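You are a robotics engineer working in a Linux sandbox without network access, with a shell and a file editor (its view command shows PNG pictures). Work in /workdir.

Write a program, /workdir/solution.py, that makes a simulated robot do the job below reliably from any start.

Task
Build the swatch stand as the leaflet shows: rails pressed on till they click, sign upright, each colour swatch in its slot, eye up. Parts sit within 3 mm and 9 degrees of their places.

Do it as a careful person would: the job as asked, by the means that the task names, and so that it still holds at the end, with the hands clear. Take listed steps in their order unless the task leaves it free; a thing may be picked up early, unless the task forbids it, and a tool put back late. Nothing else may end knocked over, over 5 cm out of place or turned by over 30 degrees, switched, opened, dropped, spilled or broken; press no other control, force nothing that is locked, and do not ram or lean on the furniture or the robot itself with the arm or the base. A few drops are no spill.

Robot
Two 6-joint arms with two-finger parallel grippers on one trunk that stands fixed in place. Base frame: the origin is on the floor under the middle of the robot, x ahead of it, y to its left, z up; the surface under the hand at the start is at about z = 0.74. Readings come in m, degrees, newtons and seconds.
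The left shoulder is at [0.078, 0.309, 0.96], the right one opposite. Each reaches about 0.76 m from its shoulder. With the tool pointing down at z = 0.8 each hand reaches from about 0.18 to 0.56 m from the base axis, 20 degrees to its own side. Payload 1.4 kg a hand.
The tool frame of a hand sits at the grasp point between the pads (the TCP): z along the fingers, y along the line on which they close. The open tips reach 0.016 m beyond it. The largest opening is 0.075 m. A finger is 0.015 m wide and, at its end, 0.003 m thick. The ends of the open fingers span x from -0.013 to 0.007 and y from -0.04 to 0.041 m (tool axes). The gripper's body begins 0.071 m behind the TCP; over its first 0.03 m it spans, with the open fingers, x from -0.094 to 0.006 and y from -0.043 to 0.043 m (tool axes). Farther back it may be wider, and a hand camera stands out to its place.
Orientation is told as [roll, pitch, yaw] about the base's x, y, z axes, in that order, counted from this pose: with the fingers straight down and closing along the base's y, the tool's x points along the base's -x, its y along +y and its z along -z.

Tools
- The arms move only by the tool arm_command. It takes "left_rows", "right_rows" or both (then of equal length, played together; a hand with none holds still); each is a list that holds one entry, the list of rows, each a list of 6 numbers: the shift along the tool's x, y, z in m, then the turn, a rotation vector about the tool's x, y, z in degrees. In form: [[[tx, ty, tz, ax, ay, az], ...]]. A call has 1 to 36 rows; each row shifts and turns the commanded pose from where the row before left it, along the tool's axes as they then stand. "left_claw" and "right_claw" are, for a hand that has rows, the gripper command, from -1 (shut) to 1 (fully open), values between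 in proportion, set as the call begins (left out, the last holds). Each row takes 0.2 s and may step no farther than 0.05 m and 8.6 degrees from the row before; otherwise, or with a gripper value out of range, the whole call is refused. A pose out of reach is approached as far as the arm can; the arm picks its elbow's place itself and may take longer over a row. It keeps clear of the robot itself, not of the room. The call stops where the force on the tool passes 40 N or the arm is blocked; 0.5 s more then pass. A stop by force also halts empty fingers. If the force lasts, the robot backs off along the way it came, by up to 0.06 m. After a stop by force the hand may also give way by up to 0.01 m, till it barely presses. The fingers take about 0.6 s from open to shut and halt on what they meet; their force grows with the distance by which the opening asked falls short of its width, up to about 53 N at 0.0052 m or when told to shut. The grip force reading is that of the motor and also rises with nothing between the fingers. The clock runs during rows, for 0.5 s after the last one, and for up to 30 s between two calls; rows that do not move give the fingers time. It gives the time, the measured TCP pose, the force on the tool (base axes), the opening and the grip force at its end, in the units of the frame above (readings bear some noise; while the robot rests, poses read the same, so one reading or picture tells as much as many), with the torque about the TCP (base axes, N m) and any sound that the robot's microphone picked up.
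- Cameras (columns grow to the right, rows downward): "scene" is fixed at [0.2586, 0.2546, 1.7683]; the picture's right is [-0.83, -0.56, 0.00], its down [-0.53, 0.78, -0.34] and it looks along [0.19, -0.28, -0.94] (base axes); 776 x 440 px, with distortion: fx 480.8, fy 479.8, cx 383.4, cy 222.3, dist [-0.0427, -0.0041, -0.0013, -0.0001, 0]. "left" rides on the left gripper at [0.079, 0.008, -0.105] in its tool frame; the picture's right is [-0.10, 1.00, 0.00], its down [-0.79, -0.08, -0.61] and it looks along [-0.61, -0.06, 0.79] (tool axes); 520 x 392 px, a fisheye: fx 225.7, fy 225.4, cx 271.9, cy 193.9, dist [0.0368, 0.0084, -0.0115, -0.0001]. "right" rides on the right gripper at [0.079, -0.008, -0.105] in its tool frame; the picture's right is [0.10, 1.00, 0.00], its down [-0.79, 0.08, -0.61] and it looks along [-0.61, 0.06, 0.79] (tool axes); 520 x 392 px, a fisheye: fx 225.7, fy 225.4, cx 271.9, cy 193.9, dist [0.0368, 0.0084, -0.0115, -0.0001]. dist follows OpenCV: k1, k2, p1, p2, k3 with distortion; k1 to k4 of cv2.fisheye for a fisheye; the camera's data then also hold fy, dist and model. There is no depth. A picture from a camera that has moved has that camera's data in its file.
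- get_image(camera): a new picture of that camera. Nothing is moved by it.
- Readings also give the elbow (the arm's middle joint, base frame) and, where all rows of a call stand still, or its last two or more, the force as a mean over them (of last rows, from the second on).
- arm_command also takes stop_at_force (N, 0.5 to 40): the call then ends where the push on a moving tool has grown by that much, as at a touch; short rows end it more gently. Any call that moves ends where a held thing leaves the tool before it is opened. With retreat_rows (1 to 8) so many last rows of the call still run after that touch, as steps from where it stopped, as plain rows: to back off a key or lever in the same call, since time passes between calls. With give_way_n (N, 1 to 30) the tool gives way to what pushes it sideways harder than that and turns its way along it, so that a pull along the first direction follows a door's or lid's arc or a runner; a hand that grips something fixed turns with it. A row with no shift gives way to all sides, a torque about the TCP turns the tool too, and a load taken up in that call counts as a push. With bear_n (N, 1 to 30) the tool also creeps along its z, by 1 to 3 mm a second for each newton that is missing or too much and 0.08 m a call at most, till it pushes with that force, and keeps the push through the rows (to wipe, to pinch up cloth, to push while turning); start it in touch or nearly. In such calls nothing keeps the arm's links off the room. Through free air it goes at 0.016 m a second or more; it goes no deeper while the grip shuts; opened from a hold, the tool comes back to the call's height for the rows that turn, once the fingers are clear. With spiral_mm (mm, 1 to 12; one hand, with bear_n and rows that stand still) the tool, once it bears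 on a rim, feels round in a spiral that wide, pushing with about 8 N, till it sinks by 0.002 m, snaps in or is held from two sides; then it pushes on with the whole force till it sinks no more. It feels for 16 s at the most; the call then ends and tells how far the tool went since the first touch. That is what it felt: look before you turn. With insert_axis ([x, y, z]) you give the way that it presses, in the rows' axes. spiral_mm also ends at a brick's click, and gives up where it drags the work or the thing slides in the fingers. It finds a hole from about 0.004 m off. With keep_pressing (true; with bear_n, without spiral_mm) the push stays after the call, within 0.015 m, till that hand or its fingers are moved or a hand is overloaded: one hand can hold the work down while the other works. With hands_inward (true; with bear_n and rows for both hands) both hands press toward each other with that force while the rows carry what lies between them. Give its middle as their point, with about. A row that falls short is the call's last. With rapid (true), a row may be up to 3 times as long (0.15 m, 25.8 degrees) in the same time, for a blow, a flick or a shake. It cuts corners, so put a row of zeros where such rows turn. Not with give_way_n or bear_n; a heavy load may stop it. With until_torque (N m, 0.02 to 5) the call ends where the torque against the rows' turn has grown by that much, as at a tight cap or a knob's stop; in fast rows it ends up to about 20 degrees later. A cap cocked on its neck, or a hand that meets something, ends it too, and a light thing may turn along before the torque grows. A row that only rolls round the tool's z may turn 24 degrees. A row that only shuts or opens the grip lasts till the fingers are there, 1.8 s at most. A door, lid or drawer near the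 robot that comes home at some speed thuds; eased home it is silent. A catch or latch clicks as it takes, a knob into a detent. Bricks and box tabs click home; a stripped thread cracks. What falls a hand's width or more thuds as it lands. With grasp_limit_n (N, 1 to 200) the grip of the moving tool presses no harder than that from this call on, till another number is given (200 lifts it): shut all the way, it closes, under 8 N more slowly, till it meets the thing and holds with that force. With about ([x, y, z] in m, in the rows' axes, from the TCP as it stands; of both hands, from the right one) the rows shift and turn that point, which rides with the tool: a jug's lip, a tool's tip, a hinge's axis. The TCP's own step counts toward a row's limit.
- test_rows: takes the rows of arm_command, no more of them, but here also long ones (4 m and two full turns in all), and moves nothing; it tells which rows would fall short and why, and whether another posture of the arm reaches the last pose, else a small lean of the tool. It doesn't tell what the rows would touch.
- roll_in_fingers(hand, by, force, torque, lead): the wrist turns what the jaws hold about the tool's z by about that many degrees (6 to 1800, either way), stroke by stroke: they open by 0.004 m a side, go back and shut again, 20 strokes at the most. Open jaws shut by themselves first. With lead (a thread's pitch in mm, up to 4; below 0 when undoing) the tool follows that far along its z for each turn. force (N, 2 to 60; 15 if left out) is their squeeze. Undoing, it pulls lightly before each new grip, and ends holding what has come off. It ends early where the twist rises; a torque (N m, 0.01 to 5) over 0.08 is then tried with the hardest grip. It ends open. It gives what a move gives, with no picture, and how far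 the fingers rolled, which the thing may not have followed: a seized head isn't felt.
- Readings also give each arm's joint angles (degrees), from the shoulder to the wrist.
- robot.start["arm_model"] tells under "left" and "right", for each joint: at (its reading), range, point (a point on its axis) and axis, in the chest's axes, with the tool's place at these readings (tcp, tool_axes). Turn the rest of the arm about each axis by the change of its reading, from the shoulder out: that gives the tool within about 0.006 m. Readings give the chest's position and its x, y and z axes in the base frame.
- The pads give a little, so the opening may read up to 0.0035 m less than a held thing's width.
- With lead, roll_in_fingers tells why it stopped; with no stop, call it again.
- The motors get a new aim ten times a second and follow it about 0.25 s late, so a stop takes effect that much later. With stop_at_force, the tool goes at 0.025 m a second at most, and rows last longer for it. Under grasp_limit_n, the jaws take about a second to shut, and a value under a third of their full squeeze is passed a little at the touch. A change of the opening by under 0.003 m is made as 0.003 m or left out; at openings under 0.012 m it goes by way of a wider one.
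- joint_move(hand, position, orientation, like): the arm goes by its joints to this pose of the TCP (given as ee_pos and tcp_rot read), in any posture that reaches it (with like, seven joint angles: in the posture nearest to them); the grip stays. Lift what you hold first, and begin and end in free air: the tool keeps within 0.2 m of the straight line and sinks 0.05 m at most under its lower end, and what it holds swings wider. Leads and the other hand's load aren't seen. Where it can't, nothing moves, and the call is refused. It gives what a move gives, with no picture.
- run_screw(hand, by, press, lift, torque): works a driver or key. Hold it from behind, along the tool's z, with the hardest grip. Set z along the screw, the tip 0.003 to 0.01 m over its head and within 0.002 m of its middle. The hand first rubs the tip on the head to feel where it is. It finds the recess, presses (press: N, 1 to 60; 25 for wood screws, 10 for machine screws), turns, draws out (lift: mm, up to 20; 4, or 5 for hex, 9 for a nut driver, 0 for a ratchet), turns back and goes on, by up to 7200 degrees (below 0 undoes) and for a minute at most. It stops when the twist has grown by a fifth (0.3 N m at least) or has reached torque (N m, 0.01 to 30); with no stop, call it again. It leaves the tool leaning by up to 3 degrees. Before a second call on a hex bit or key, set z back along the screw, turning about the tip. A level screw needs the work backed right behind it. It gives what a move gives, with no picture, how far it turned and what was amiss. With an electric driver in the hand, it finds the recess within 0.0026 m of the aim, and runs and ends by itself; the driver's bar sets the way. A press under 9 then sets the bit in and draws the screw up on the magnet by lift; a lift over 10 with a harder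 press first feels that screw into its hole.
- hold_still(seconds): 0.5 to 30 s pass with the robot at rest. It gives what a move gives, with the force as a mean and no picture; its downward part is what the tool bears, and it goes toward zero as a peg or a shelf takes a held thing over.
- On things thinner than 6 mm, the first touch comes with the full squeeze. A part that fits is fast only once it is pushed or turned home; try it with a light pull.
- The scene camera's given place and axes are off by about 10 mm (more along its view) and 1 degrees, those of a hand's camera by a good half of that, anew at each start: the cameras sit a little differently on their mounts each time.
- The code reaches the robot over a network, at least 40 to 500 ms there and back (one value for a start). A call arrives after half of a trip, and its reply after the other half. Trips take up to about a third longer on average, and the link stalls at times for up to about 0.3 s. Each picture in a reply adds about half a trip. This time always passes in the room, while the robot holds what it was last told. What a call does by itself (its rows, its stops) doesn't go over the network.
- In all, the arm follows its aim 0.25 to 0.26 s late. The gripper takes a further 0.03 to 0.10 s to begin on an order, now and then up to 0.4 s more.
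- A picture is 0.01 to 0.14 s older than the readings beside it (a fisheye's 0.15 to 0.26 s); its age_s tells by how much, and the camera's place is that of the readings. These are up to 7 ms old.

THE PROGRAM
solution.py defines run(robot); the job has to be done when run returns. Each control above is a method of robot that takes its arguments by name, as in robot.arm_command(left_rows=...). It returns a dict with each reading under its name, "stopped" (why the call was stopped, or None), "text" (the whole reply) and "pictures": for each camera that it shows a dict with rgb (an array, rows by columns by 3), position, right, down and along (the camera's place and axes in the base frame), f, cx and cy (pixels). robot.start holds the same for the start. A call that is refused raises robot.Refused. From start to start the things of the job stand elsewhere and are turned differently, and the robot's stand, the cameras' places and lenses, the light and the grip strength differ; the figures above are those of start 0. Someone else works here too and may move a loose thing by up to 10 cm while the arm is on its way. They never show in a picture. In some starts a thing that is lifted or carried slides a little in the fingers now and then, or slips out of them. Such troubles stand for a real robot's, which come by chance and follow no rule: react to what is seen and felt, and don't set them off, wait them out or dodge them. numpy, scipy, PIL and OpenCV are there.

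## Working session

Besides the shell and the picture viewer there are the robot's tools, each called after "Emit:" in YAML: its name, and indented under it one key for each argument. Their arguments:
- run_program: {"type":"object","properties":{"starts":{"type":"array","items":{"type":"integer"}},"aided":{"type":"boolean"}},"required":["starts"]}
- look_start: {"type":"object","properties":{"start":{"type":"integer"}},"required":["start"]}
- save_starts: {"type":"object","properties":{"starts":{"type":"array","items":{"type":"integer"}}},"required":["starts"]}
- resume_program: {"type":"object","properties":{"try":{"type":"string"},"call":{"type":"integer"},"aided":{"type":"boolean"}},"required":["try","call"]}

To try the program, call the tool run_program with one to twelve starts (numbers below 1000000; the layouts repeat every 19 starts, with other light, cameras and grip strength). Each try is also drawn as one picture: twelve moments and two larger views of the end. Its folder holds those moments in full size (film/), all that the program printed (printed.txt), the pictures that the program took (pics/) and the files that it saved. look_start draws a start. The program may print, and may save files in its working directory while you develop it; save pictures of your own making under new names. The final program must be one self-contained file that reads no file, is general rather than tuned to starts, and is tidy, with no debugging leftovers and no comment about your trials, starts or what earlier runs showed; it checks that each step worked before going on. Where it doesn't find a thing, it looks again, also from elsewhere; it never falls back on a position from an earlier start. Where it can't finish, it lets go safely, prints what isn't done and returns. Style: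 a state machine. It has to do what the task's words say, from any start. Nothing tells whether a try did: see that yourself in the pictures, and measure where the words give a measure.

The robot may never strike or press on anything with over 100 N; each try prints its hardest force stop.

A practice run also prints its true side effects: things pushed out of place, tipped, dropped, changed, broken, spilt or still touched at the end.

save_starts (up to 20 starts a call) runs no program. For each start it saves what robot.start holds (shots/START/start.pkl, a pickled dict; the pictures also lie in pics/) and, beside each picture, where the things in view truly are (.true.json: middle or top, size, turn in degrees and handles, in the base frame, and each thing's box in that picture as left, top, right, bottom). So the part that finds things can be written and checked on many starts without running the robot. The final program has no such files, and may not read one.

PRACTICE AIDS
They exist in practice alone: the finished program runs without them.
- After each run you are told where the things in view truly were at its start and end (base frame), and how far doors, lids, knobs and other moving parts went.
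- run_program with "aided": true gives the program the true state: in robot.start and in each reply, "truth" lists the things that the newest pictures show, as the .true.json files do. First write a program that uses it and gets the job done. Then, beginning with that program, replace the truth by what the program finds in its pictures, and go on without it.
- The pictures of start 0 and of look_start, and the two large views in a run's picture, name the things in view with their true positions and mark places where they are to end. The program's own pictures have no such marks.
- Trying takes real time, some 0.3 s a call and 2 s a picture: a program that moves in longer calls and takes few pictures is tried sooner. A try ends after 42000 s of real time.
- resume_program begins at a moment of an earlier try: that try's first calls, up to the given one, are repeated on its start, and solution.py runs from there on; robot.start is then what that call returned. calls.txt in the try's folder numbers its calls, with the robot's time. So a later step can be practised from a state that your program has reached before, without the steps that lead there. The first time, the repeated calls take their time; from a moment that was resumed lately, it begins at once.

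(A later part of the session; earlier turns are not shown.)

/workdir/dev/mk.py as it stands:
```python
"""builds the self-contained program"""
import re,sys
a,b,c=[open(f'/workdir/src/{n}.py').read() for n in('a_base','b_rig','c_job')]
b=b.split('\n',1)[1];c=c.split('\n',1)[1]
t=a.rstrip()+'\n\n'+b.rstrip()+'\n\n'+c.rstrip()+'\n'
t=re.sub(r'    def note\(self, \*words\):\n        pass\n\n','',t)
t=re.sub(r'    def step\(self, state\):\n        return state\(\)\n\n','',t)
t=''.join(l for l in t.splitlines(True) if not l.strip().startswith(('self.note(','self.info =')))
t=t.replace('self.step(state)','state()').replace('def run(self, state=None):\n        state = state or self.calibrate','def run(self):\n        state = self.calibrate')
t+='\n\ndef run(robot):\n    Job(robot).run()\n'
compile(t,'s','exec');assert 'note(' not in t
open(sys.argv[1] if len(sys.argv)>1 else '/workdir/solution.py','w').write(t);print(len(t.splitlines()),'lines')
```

```bash
cd /workdir; sed -n 1035,1085p runs/049_start415/say.txt | cut -c1-170; echo ......; grep -n "TROUBLE\|Traceback" runs/049_start423/say.txt | cut -c1-120; tail -32 runs/049_start423/say.txt | cut -c1-170
```

```text
  # RECOVERED left [  2.7  -0.1 125.6]
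== 564 carry t 1427.6 cpu 155.85
   565 l to [360.2 -71.3 949. ] err [ 4.9 23.1 -0. ] [ 5.  -1.1 -0.4] F [-1.  5.  0.] op 3.2
   566 r to [ 393.9 -220.8  867.1] err [ 0.1 -0.7 -2.1] [-0.   0.5 -0. ] F [-0. -2.  0.] op 0.0
   see 567 tray 0.86 OK 536 d [-1.9  0.2 -2.5] [0.  0.3 0. ]
   see 567 plinth+ 0.7 OK 524 d [-0.  -0.2 -0.6] [-0.1  0.   0. ]
   see 567 plinth+ 0.7 OK 517 d [-0.5 -0.8 -0.1] [-0.   0.  -0.1]
   see 567 sign 0.82 OK 77 d [-7.4  2.2  3. ] [ 0.1  3.2 -0. ]
   see 568 plinth+ 0.64 OK 776 d [-2.   1.9  0.4] [ 0.1  0.3 -0.1]
   see 568 plinth+ 0.65 OK 756 d [-2.4  1.7  0.5] [-0.1  0.1 -0.1]
   see 568 sign 0.79 OK 124 d [ 0.1 -0.1 -0.1] [-0.   0.  -0.2]
   569 l to [360.6 -71.4 906.2] err [ -3.3 -13.4  -0.6] [-3.4  0.4  0.6] F [ 1. -1.  0.] op 3.1
   see 570 tray 0.87 OK 1084 d [ 0.2 -0.  -0. ] [ 0. -0. -0.]
   see 570 plinth+ 0.76 OK 227 d [ 0.  -0.2 -0.2] [-0.  0. -0.]
   see 570 sign 0.93 OK 175 d [-1.9  2.  -0.2] [ 0.3  0.4 -0.2]
   see 571 plinth+ 0.62 OK 919 d [-0.3  0.8  0.9] [0.  0.  0.1]
   see 571 plinth+ 0.62 OK 916 d [-0.2  0.9  0.7] [-0. -0.  0.]
   see 571 sign 0.76 OK 127 d [ 0.  -0.3  0.3] [-0.2  0.  -0.1]
== 571 lead_in t 1444.4 cpu 158.44
   572 l to [357.3 -70.8 899.2] err [ 0.9 -5.7  0.5] [-1.8  0.   0.2] F [ 1. -3.  1.] op 3.1
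   see 573 plinth+ 0.62 OK 790 d [ 0.5 -1.4  1. ] [-0.3 -0.1  0.1]
   see 573 plinth+ 0.62 OK 781 d [ 0.5 -1.5  1. ] [-0.4 -0.1  0.1]
   see 573 sign 0.86 OK 129 d [-0. -0.  0.] [-0.  0. -0.]
   see 574 tray 0.87 OK 1083 d [ 0.1 -0.  -0. ] [ 0. -0. -0.]
   see 574 plinth+ 0.77 OK 290 d [-0.1 -0.2 -0.2] [-0.  0.  0.]
   see 574 sign 0.92 OK 147 d [-0.4  0.   0.3] [-0.   0.   0.1]
  # corners [-4.3  7.6 23.4  1.5  3.8  0.1] [80.5  7.9 17.8]
   575 l to [357.7 -70.7 898.9] err [ 0.5 -3.7  0.9] [-0.8 -0.2 -0.1] F [ 0.  2. -0.] op 3.1
   576 l to [357.7 -70.7 898.9] err [ 1.6 -0.9  0.2] [-0.6 -0.2  0. ] F [ 2. -2. -1.] op 3.1
   577 l to [357.6 -70.7 887.9] err [ 2.7 -2.   8.4] [-0.9 -0.5  0. ] F [ 1. -1.  3.] op 3.1
   see 578 tray 0.88 OK 1084 d [ 0. -0. -0.] [ 0. -0. -0.]
   see 578 plinth+ 0.62 OK 313 d [-0.1 -0.1 -0. ] [-0.  0.  0.]
   see 578 plinth+ 0.62 OK 317 d [-0.2 -0.2  0. ] [0. 0. 0.]
   see 578 sign 0.91 OK 157 d [-0.2  0.5 -0.1] [ 0.1 -0.   0.1]
  # corners [-8.2  2.8 21.4  0.8  4.5  0.1] [76.5  3.1 14.6]
   579 l to [357.8 -70.7 898.9] err [ 0.6 -0.9  1.4] [-0.4 -0.2  0. ] F [ 0.  3. -1.] op 3.1
   see 580 plinth+ 0.62 OK 627 d [ 0.1 -0.7  0.3] [-0.2 -0.   0.1]
   see 580 plinth+ 0.61 OK 629 d [ 0.1 -0.7  0.4] [-0.2 -0.   0.1]
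   see 580 sign 0.83 OK 126 d [ 0.2 -0.1  0. ] [-0.1 -0.  -0.1]
   see 581 tray 0.88 OK 1084 d [ 0.  0. -0.] [ 0. -0. -0.]
   see 581 plinth+ 0.6 OK 357 d [-0.  -0.1 -0. ] [-0.  0.  0.]
   see 581 plinth+ 0.6 OK 359 d [-0.2 -0.2  0. ] [ 0.  0. -0.]
   see 581 sign 0.89 OK 147 d [-0.3  0.1 -0.1] [0. 0. 0.]
  # corners [-5.5  0.4 24.9  0.2  4.2 -0.1] [79.3  0.2 18.7]
   582 l to [357.8 -70.7 898.8] err [ 0.4 -0.5  1. ] [-0.2 -0.3 -0.1] F [ 0.  1. -1.] op 3.1
   583 l to [357.8 -70.7 898.8] err [-2.3 -1.1  0.2] [-0.2  0.5  0.3] F [-1.  1. -0.] op 3.1
   584 l to [357.7 -70.7 887.8] err [-0.4 -2.5  8. ] [-0.9 -0.3 -0.3] F [ 1. -2.  3.] op 3.1
   see 585 tray 0.87 OK 1086 d [ 0.1 -0.1  0.1] [-0. -0. -0.]
   see 585 plinth+ 0.64 OK 304 d [-0. -0.  0.] [-0.  0.  0.]
   see 585 plinth+ 0.63 OK 308 d [-0.3 -0.   0.1] [ 0.  0. -0.]
   see 585 sign 0.92 OK 151 d [-2.1  0.1 -0.5] [-0.   0.5 -0.1]
......
922:  # TROUBLE the sign is not between the fingers
926:  # TROUBLE the arm was stopped on its way
929:  # TROUBLE the arm was stopped on its way
932:  # TROUBLE the arm was stopped on its way
935:  # TROUBLE the arm was stopped on its way
938:  # TROUBLE the arm was stopped on its way
941:  # TROUBLE the arm was stopped on its way
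944:  # TROUBLE the arm was stopped on its way
947:  # TROUBLE the arm was stopped on its way
950:  # TROUBLE the arm was stopped on its way
953:  # TROUBLE the arm was stopped on its way
956:  # TROUBLE the arm was stopped on its way
   483 r to [ 330. -340.  930.] err [-39.    4.2 -29.3] [1.8 4.2 0. ] F [-1. -1. -1.] op 20.1
  # TROUBLE the arm was stopped on its way
== 483 back_off t 1144.5 cpu 116.02
   484 r to [ 330. -340.  930.] err [-38.2   4.1 -29.3] [1.8 4.3 0.1] F [-2. -0. -0.] op 20.1
  # TROUBLE the arm was stopped on its way
== 484 back_off t 1147.2 cpu 116.04
   485 r to [ 330. -340.  930.] err [-38.3   4.1 -29.7] [1.8 4.3 0.1] F [-2. -0. -1.] op 20.1
  # TROUBLE the arm was stopped on its way
== 485 back_off t 1149.8 cpu 116.06
   486 r to [ 330. -340.  930.] err [-38.5   4.5 -29.4] [1.8 4.2 0.1] F [-2.  0. -0.] op 20.1
  # TROUBLE the arm was stopped on its way
== 486 back_off t 1152.4 cpu 116.08
   487 r to [ 330. -340.  930.] err [-39.4   4.5 -29.8] [1.8 4.2 0.1] F [-2.  1. -0.] op 20.1
  # TROUBLE the arm was stopped on its way
== 487 back_off t 1155.1 cpu 116.1
   488 r to [ 330. -340.  930.] err [-39.1   4.5 -29.9] [1.8 4.2 0. ] F [-2. -1. -1.] op 20.1
  # TROUBLE the arm was stopped on its way
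== 488 back_off t 1157.7 cpu 116.12
   489 r to [ 330. -340.  930.] err [-38.5   4.4 -30.1] [1.8 4.2 0. ] F [-2.  0. -1.] op 20.1
  # TROUBLE the arm was stopped on its way
== 489 back_off t 1160.3 cpu 116.14
   490 r to [ 330. -340.  930.] err [-37.8   3.8 -29.4] [ 1.6  4.3 -0. ] F [-1.  1. -1.] op 20.1
  # TROUBLE the arm was stopped on its way
== 490 back_off t 1163.0 cpu 116.16
   491 r to [ 330. -340.  930.] err [-38.6   4.5 -29.7] [1.8 4.2 0.2] F [-2. -1. -1.] op 20.1
  # TROUBLE the arm was stopped on its way
== 491 back_off t 1165.6 cpu 116.18
   492 r to [ 330. -340.  930.] err [-38.8   4.5 -30.5] [1.8 4.3 0.2] F [-1.  0. -1.] op 20.1
  # TROUBLE the arm was stopped on its way
left off [-1.5 -0.1 -0.4  1.2  1.2  1.8] sag [ 0.   0.7  1.4  3.3  2.1 -0. ] fr [0.2 0.3 0.2 0.2 0.3 0.3] mount [  78.2    5.  -107.9]
right off [-1.9  1.  -1.   4.4  0.8  0.9] sag [ 0.  -0.5  4.9  2.8  3.5  0.5] fr [0.2 0.4 0.2 1.3 0.1 0.1] mount [  85.1  -13.1 -105.4]
end 492 t 1168.2 cpu 116.19 plinth [336.2  23.  741.1] 178.16
```

```bash
cd /workdir; sed -n 868,927p runs/049_start423/say.txt | cut -c1-260
```

```text
   447 r to [276.4  86.  824.8] err [-0.8 -1.4 -1.8] [-0.3  0.1 -0. ] F [-1. -2.  1.] op 3.1
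   448 r to [276.4  86.  824.8] err [-0.5  1.8  3.8] [0.3 0.1 0.4] F [ 1.  1. -1.] op 3.1
   449 r to [276.3  86.1 810.8] err [-0.1  1.   0.8] [ 0.1 -0.   0. ] F [-0. -2.  1.] op 3.1
  # in [ 0.1 -1.1  0.8 -0.1  0.   0. ]
== 449 feel t 1062.5 cpu 111.2
== 449 press t 1062.5 cpu 111.2
   450 r play  [276.1  87.2 811.4] F [0.4, 1.5, 4.2] op 3.1  
== 450 release t 1064.8 cpu 111.2
  # pressed [ 0.4 -1.1  0.6  0.  -0.1  0. ]
   451 r to [276.1  87.2 810.8] err [0.4 0.4 1. ] [-0.1  0.  -0. ] F [-0. -0.  2.] op 3.1
  # let go [ 0.1 -1.4  1.   0.1 -0.1  0. ]
   452 r play  [276.3  87.4 811.7] F [0.3, 0.2, 0.5] op 18.0  
   453 r to [276.3  87.4 856.7] err [ 0.1  0.5 -0.3] [-0.1  0.1  0. ] F [ 0.  1. -2.] op 18.0
== 453 check t 1070.7 cpu 111.23
   454 l to [303.3 296.5 829.1] err [ 0.1 -0.1  0.1] [-0.   0.   0.3] F [0. 0. 1.] op 0.0
   see 455 plinth+ 0.7 OK 529 d [ 0.3 -0.2 -0.1] [0.  0.  0.1]
   see 455 plinth+ 0.7 OK 539 d [ 0.3 -0.2 -0.1] [0.  0.  0.1]
   see 455 pink swatch 0.77 OK 33 d [-0.3 -0.   0.4] [ 0.2 -0.1  0.2]
  # left 0.77 [ 0.2  0.   0.4 -0.2  0.1  0.1]
== 455 next_part t 1073.5 cpu 111.79
== 455 pick t 1073.5 cpu 111.79
== 455 draw_tray t 1073.5 cpu 111.82
  # plan tray right 6 6 [-85.   -2.   21.7] [ 0.   0.3 -0.9] [ 440.9 -266.3]
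   456 l to [330. 340. 930.] err [-0.8  0.6 -2.2] [0.1 0.4 0.2] F [-0. -0. -1.] op 0.0
   458 r to [ 416.1 -266.1  846.2] err [ 0.9 -0.2 -0.7] [ 0.   0.5 -0.2] F [-1.  1.  0.] op 36.0
   see 459 tray+ 0.93 OK 768 d [-0.8 -0.6 -0.9] [-0.1  0.1  0.1]
   460 r to [ 415.9 -266.   786.2] err [-1.6 -1.1 -0.3] [-0.1  0.3 -0.3] F [ 1. -0.  1.] op 36.0
   see 461 tray+ 0.81 OK 738 d [-0.8  0.1  0.1] [0.  0.1 0. ]
   462 r to [ 415.9 -265.9  761.2] err [-1.9 -0.8  0.7] [-0.   0.4  0.1] F [-0. -0.  1.] op 36.0
   see 463 tray+ 0.83 OK 749 d [-0.3 -0.8  0.2] [-0.1  0.   0.1]
   464 r to [ 415.9 -266.   761.2] err [-0.6 -0.3 -0.3] [ 0.1  0.1 -0.1] F [0. 0. 2.] op 36.0
   465 r play  [ 415.3 -266.9  760.7] F [-2.1, 0.2, 0.8] op 13.8  
   466 r to [ 355.9 -266.9  761.6] err [ 7.8 -0.7  0.9] [-0.4 -1.6 -0.1] F [ 4.  1. -2.] op 13.8
   467 r play  [ 361.2 -267.5  763.4] F [2.4, 0.0, -1.8] op 35.7  
   468 r to [ 361.2 -267.5  823.4] err [ 0.2 -0.1 -0.4] [-0.  -0.3  0. ] F [ 0. -0. -1.] op 35.7
   see 469 tray+ 0.94 OK 755 d [-0.6 -1.3  0.5] [ 0.2  0.1 -0.2]
== 469 pick t 1108.6 cpu 114.84
  # grasp sign 1.78 right 20.0 [  0.   16.  180.   20.    0.    8.  854.9]
   470 r to [ 529.3 -275.7  930.1] err [12.2  0.1 -0.8] [-0.3 -2.1 -0.3] F [-5.  0. -2.] op 19.7
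   see 471 tray 0.97 OK 471 d [ 1.8 -0.4  0.4] [ 0.  -0.1 -0.1]
   see 471 sign 0.85 OK 143 d [ 0.6 -0.2  0.3] [-0.1  0.4  0.1]
   472 r to [ 552.6 -274.4  895.2] err [22.9  0.9  1.5] [ 0.4 -5.3  0.3] F [-10.   1.  -5.] op 19.7
   see 473 tray 0.97 OK 382 d [1.5 1.7 0. ] [ 0.4 -0.1 -0.1]
   see 473 sign 0.69 OK 141 d [ 0.4 -0.2 -1.5] [ 0.3  0.5 -0.1]
   474 r to [ 555.8 -275.   894.6] err [36.1  1.6  0.7] [ 0.5 -8.  -0.3] F [ 6.  1. -3.] op 19.7
   475 r to [ 555.6 -275.   869.6] err [-8.3 -0.3 16.1] [0.2 0.7 0.8] F [8. 0. 4.] op 19.4
   see 476 tray 0.57 OK 218 d [-4.6 -0.5  1.2] [-0.2  0.7 -0.2]
   see 476 tray 0.58 OK 219 d [-5.  -0.3  1. ] [-0.1  0.5 -0.1]
   see 476 sign -0.01 FAIL 105 d [0. 0. 0.] [0. 0. 0.]
   477 r to [ 555.4 -275.   869.6] err [-6.3 -0.3  8.3] [ 0.1  0.6 -0.1] F [ 6. -1.  5.] op 19.4
   478 r to [ 555.4 -275.   869.6] err [-5.7 -0.4  3.3] [ 0.1  0.9 -0.1] F [-3. -1.  3.] op 19.4
== 478 lift t 1130.0 cpu 115.93
   479 r play  [ 539.7 -275.8  864. ] F [-4.8, -2.1, 0.5] op 0.0  
   480 r play  [ 550.3 -275.7  864.1] F [5.6, -0.2, 1.8] op 19.9  ["right hand out of reach, approached as far as the arm can: row 1 (row 1: the arm can't take that pose from this posture; short by 0.0 m and 5.0 degrees)"]
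  # TROUBLE the sign is not between the fingers
== 480 back_off t 1132.8 cpu 115.94
   481 r to [ 531.4 -293.1  911.1] err [-35.4  -0.4 -15.3] [0.2 4.2 0.4] F [ 1.  0. -1.] op 20.1
   482 r to [ 330. -340.  930.] err [-29.1   2.1 -27.9] [1.4 2.1 0.1] F [2. 0. 0.] op 20.1
  # TROUBLE the arm was stopped on its way
== 482 back_off t 1141.9 cpu 116.0
```

View /workdir/runs/049_start423/film.png

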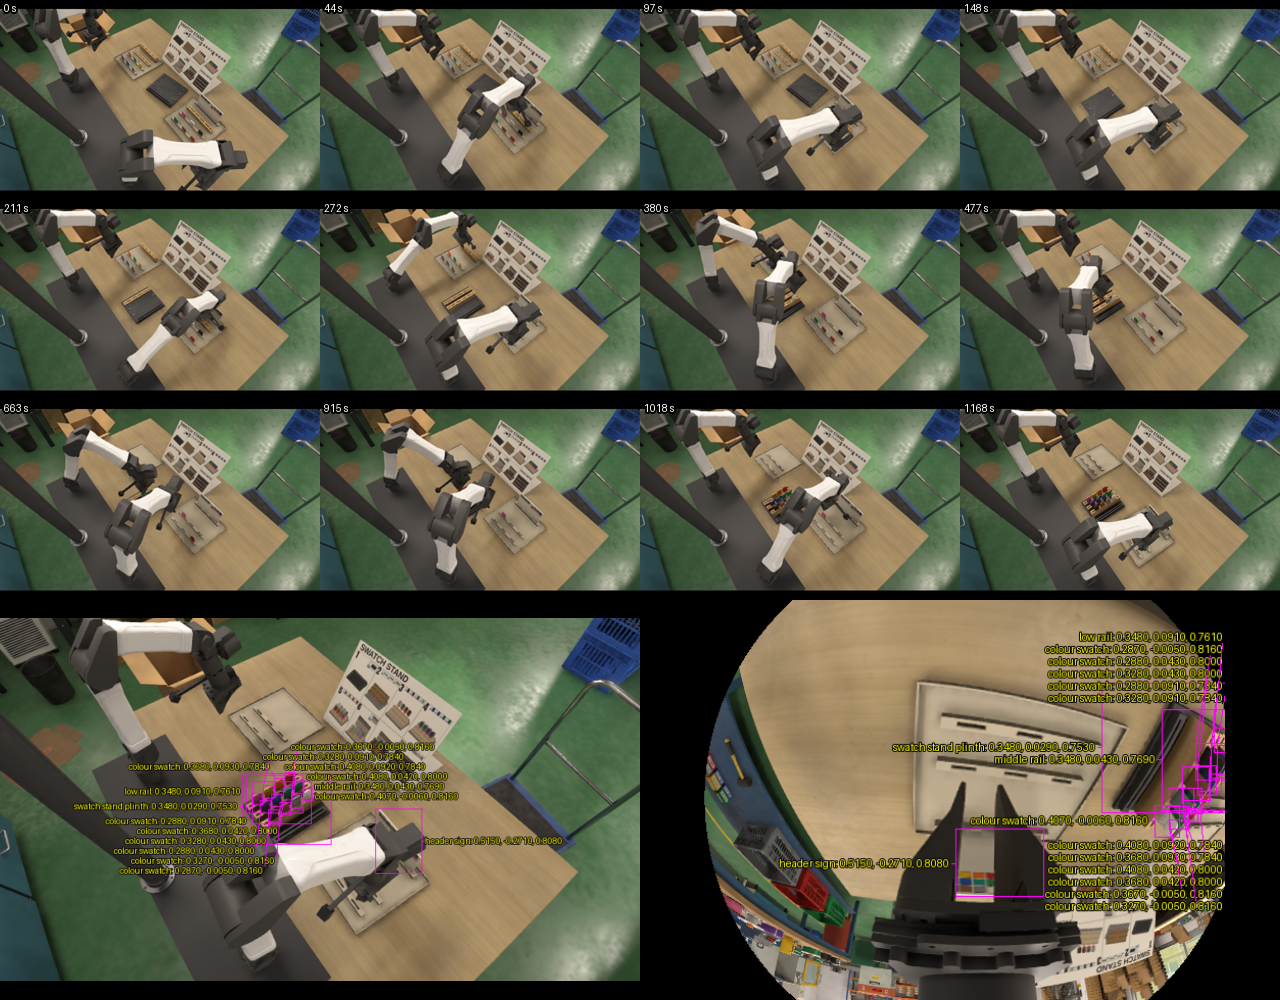

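View /workdir/v/a.png

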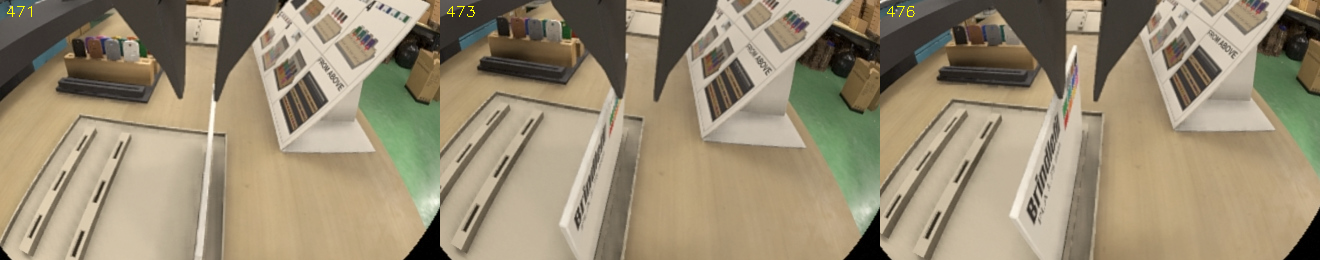

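Emit:
resume_program:
  try: "runs/049_start423"
  call: 472
  aided: true

```text
start 423: the program ran to its end; ended at 1132 s after 11 calls; force stops 4, the hardest at 40 N; side effects: none; picture: runs/050_start423/film.png
truly, at the start (base frame, m): swatch stand plinth middle [0.537, 0.028, 0.753], turned 101.0 degrees; colour swatch middle [0.435, -0.325, 0.769], turned -90.0 degrees; colour swatch middle [0.502, 0.432, 0.769], turned -89.0 degrees; colour swatch middle [0.504, 0.292, 0.769], turned -89.0 degrees; colour swatch middle [0.495, -0.185, 0.769], turned -90.0 degrees; colour swatch middle [0.435, -0.185, 0.769], turned -90.0 degrees; colour swatch middle [0.503, 0.362, 0.769], turned -89.0 degrees; colour swatch middle [0.443, 0.361, 0.769], turned -89.0 degrees; colour swatch middle [0.442, 0.431, 0.769], turned -89.0 degrees; colour swatch middle [0.495, -0.255, 0.769], turned -90.0 degrees; colour swatch middle [0.444, 0.291, 0.769], turned -89.0 degrees; colour swatch middle [0.435, -0.255, 0.769], turned -90.0 degrees; colour swatch middle [0.495, -0.325, 0.769], turned -90.0 degrees; header sign middle [0.62, -0.255, 0.808], turned -90.0 degrees; low rail middle [0.563, 0.363, 0.752], turned -89.0 degrees; middle rail middle [0.555, -0.255, 0.76], turned -90.0 degrees
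truly, at the end (base frame, m): swatch stand plinth middle [0.348, 0.029, 0.753], turned 180.0 degrees; colour swatch middle [0.408, 0.092, 0.784], turned 0.0 degrees; colour swatch middle [0.368, 0.093, 0.784], turned 180.0 degrees; colour swatch middle [0.328, 0.091, 0.784], turned 0.0 degrees; colour swatch middle [0.288, 0.091, 0.784], turned 179.0 degrees; colour swatch middle [0.408, 0.042, 0.8], turned 179.0 degrees; colour swatch middle [0.368, 0.042, 0.8], turned -180.0 degrees; colour swatch middle [0.328, 0.043, 0.8], turned -180.0 degrees; colour swatch middle [0.288, 0.043, 0.8], turned 180.0 degrees; colour swatch middle [0.407, -0.006, 0.816], turned 179.0 degrees; colour swatch middle [0.367, -0.005, 0.816], turned 0.0 degrees; colour swatch middle [0.327, -0.005, 0.816], turned 179.0 degrees; colour swatch middle [0.287, -0.005, 0.816], turned -1.0 degrees; header sign middle [0.566, -0.259, 0.808], turned -90.0 degrees; low rail middle [0.348, 0.091, 0.761], turned 180.0 degrees; middle rail middle [0.348, 0.043, 0.769], turned 180.0 degrees
start 1118.6 [0.595, -0.2592, 0.9073] [3.0, 57.7, 0.0, 35.2, 75.7, 70.8, -86.3] [-10.9, -0.2, -3.5] [0.01, -0.8, -0.02]
still 1119.4 [0.5951, -0.2592, 0.9073] [3.0, 57.7, 0.0, 35.2, 75.7, 70.8, -86.3] [-10.2, -0.7, -4.7] [0.07, -0.81, -0.01]
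still 1120.2 [0.5951, -0.2592, 0.9073] [3.0, 57.7, 0.0, 35.2, 75.7, 70.8, -86.3] [-10.0, 0.6, -4.1] [0.01, -0.81, 0.01]
still 1121.0 [0.5952, -0.2592, 0.9073] [3.0, 57.7, 0.0, 35.2, 75.7, 70.8, -86.3] [-10.3, 0.7, -4.4] [0.01, -0.82, 0.0]
still 1121.8 [0.5952, -0.2592, 0.9074] [3.0, 57.7, 0.0, 35.2, 75.7, 70.8, -86.3] [-9.5, 0.5, -4.4] [0.03, -0.8, 0.02]
still 1122.7 [0.5952, -0.2592, 0.9074] [3.0, 57.7, 0.0, 35.1, 75.7, 70.8, -86.3] [-10.1, 0.8, -4.0] [0.05, -0.81, -0.01]
still 1123.5 [0.5953, -0.2592, 0.9074] [3.0, 57.7, 0.0, 35.1, 75.7, 70.8, -86.3] [-10.4, 0.8, -3.7] [0.01, -0.81, 0.03]
hold 1127.1 [0.5954, -0.2592, 0.9075] [3.0, 57.8, 0.0, 35.1, 75.7, 70.8, -86.3] [-8.7, 0.3, -4.1] [0.03, -0.81, 0.02]
back 1129.0 [0.6535, -0.2566, 0.9066] [2.9, 62.9, 0.0, 28.6, 65.4, 70.8, -86.3] [12.4, -0.1, 1.3] [-0.05, -0.12, -0.01]
back 1129.9 [0.6304, -0.2585, 0.8793] [2.9, 64.7, 0.0, 29.1, 70.2, 71.2, -86.3] [5.4, 0.6, -0.4] [-0.01, 0.05, 0.03]
back 1130.8 [0.6314, -0.2587, 0.8653] [3.0, 65.6, 0.0, 30.6, 68.5, 71.4, -86.5] [8.7, 0.5, 0.4] [0.0, 0.02, 0.02]
back 1131.9 [0.6263, -0.2593, 0.8443] [3.0, 68.4, 0.0, 29.2, 69.8, 71.4, -86.8] [4.7, 0.6, -1.0] [-0.02, -0.07, 0.02]
```

View /workdir/v/a.png

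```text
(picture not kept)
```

View /workdir/v/a.png

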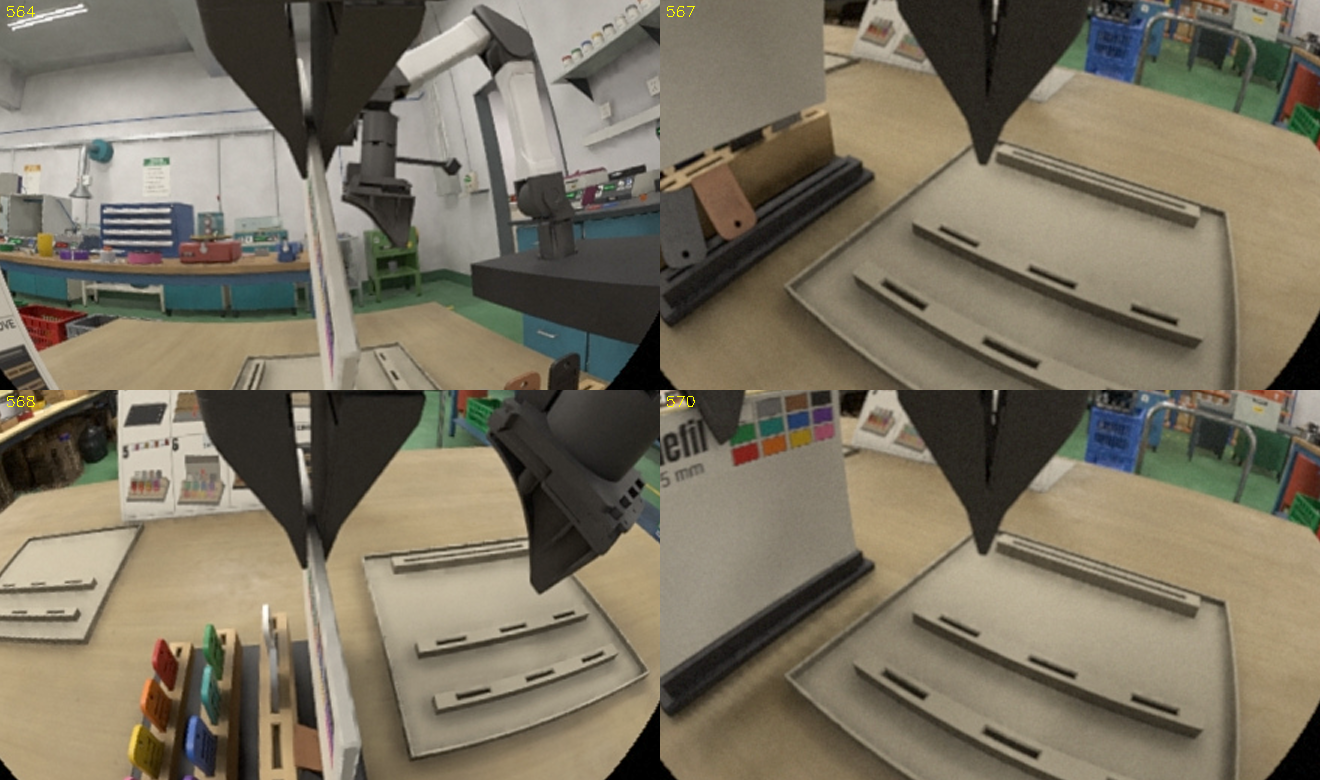

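```bash
cd /workdir; python3 dev/mk.py; cp solution.py v/solution_051.py; cp -r src v/src_051; wc solution.py; grep -n "note(\|self.info\|open(\|truth\|print(" solution.py; python3 -m pyflakes solution.py 2>&1 | head; python3 -c "import solution"; ls runs | sed 's/.*start//' | sort -n | uniq | tr '\n' ' '
```

```text
2196 lines
  2196  13674 112166 solution.py
766:                information, weight = self.information(quality / (1 + ((wanted - self.slope @ step) / scale) ** 2))
2192:            print("Not done:", ", ".join(part.name for part in self.left_out + self.todo) or "everything")
python3.13: No module named pyflakes
0 1 3 4 6 7 8 9 11 12 13 15 17 100 101 102 103 104 105 106 107 201 203 204 205 206 207 208 209 210 211 212 213 220 221 222 223 224 225 226 227 228 229 230 231 232 233 234 235 236 237 238 239 240 241 242 243 244 245 246 247 248 249 250 251 252 253 254 255 256 257 258 259 260 261 262 263 264 265 266 267 268 269 270 271 272 273 274 275 276 277 278 279 280 281 282 283 284 285 286 287 288 289 290 291 292 293 300 301 302 303 304 305 306 307 308 309 310 311 312 313 314 315 316 317 318 319 320 321 322 323 400 401 402 403 404 405 406 407 408 409 410 411 412 413 414 415 416 417 418 419 420 421 422 423 
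```

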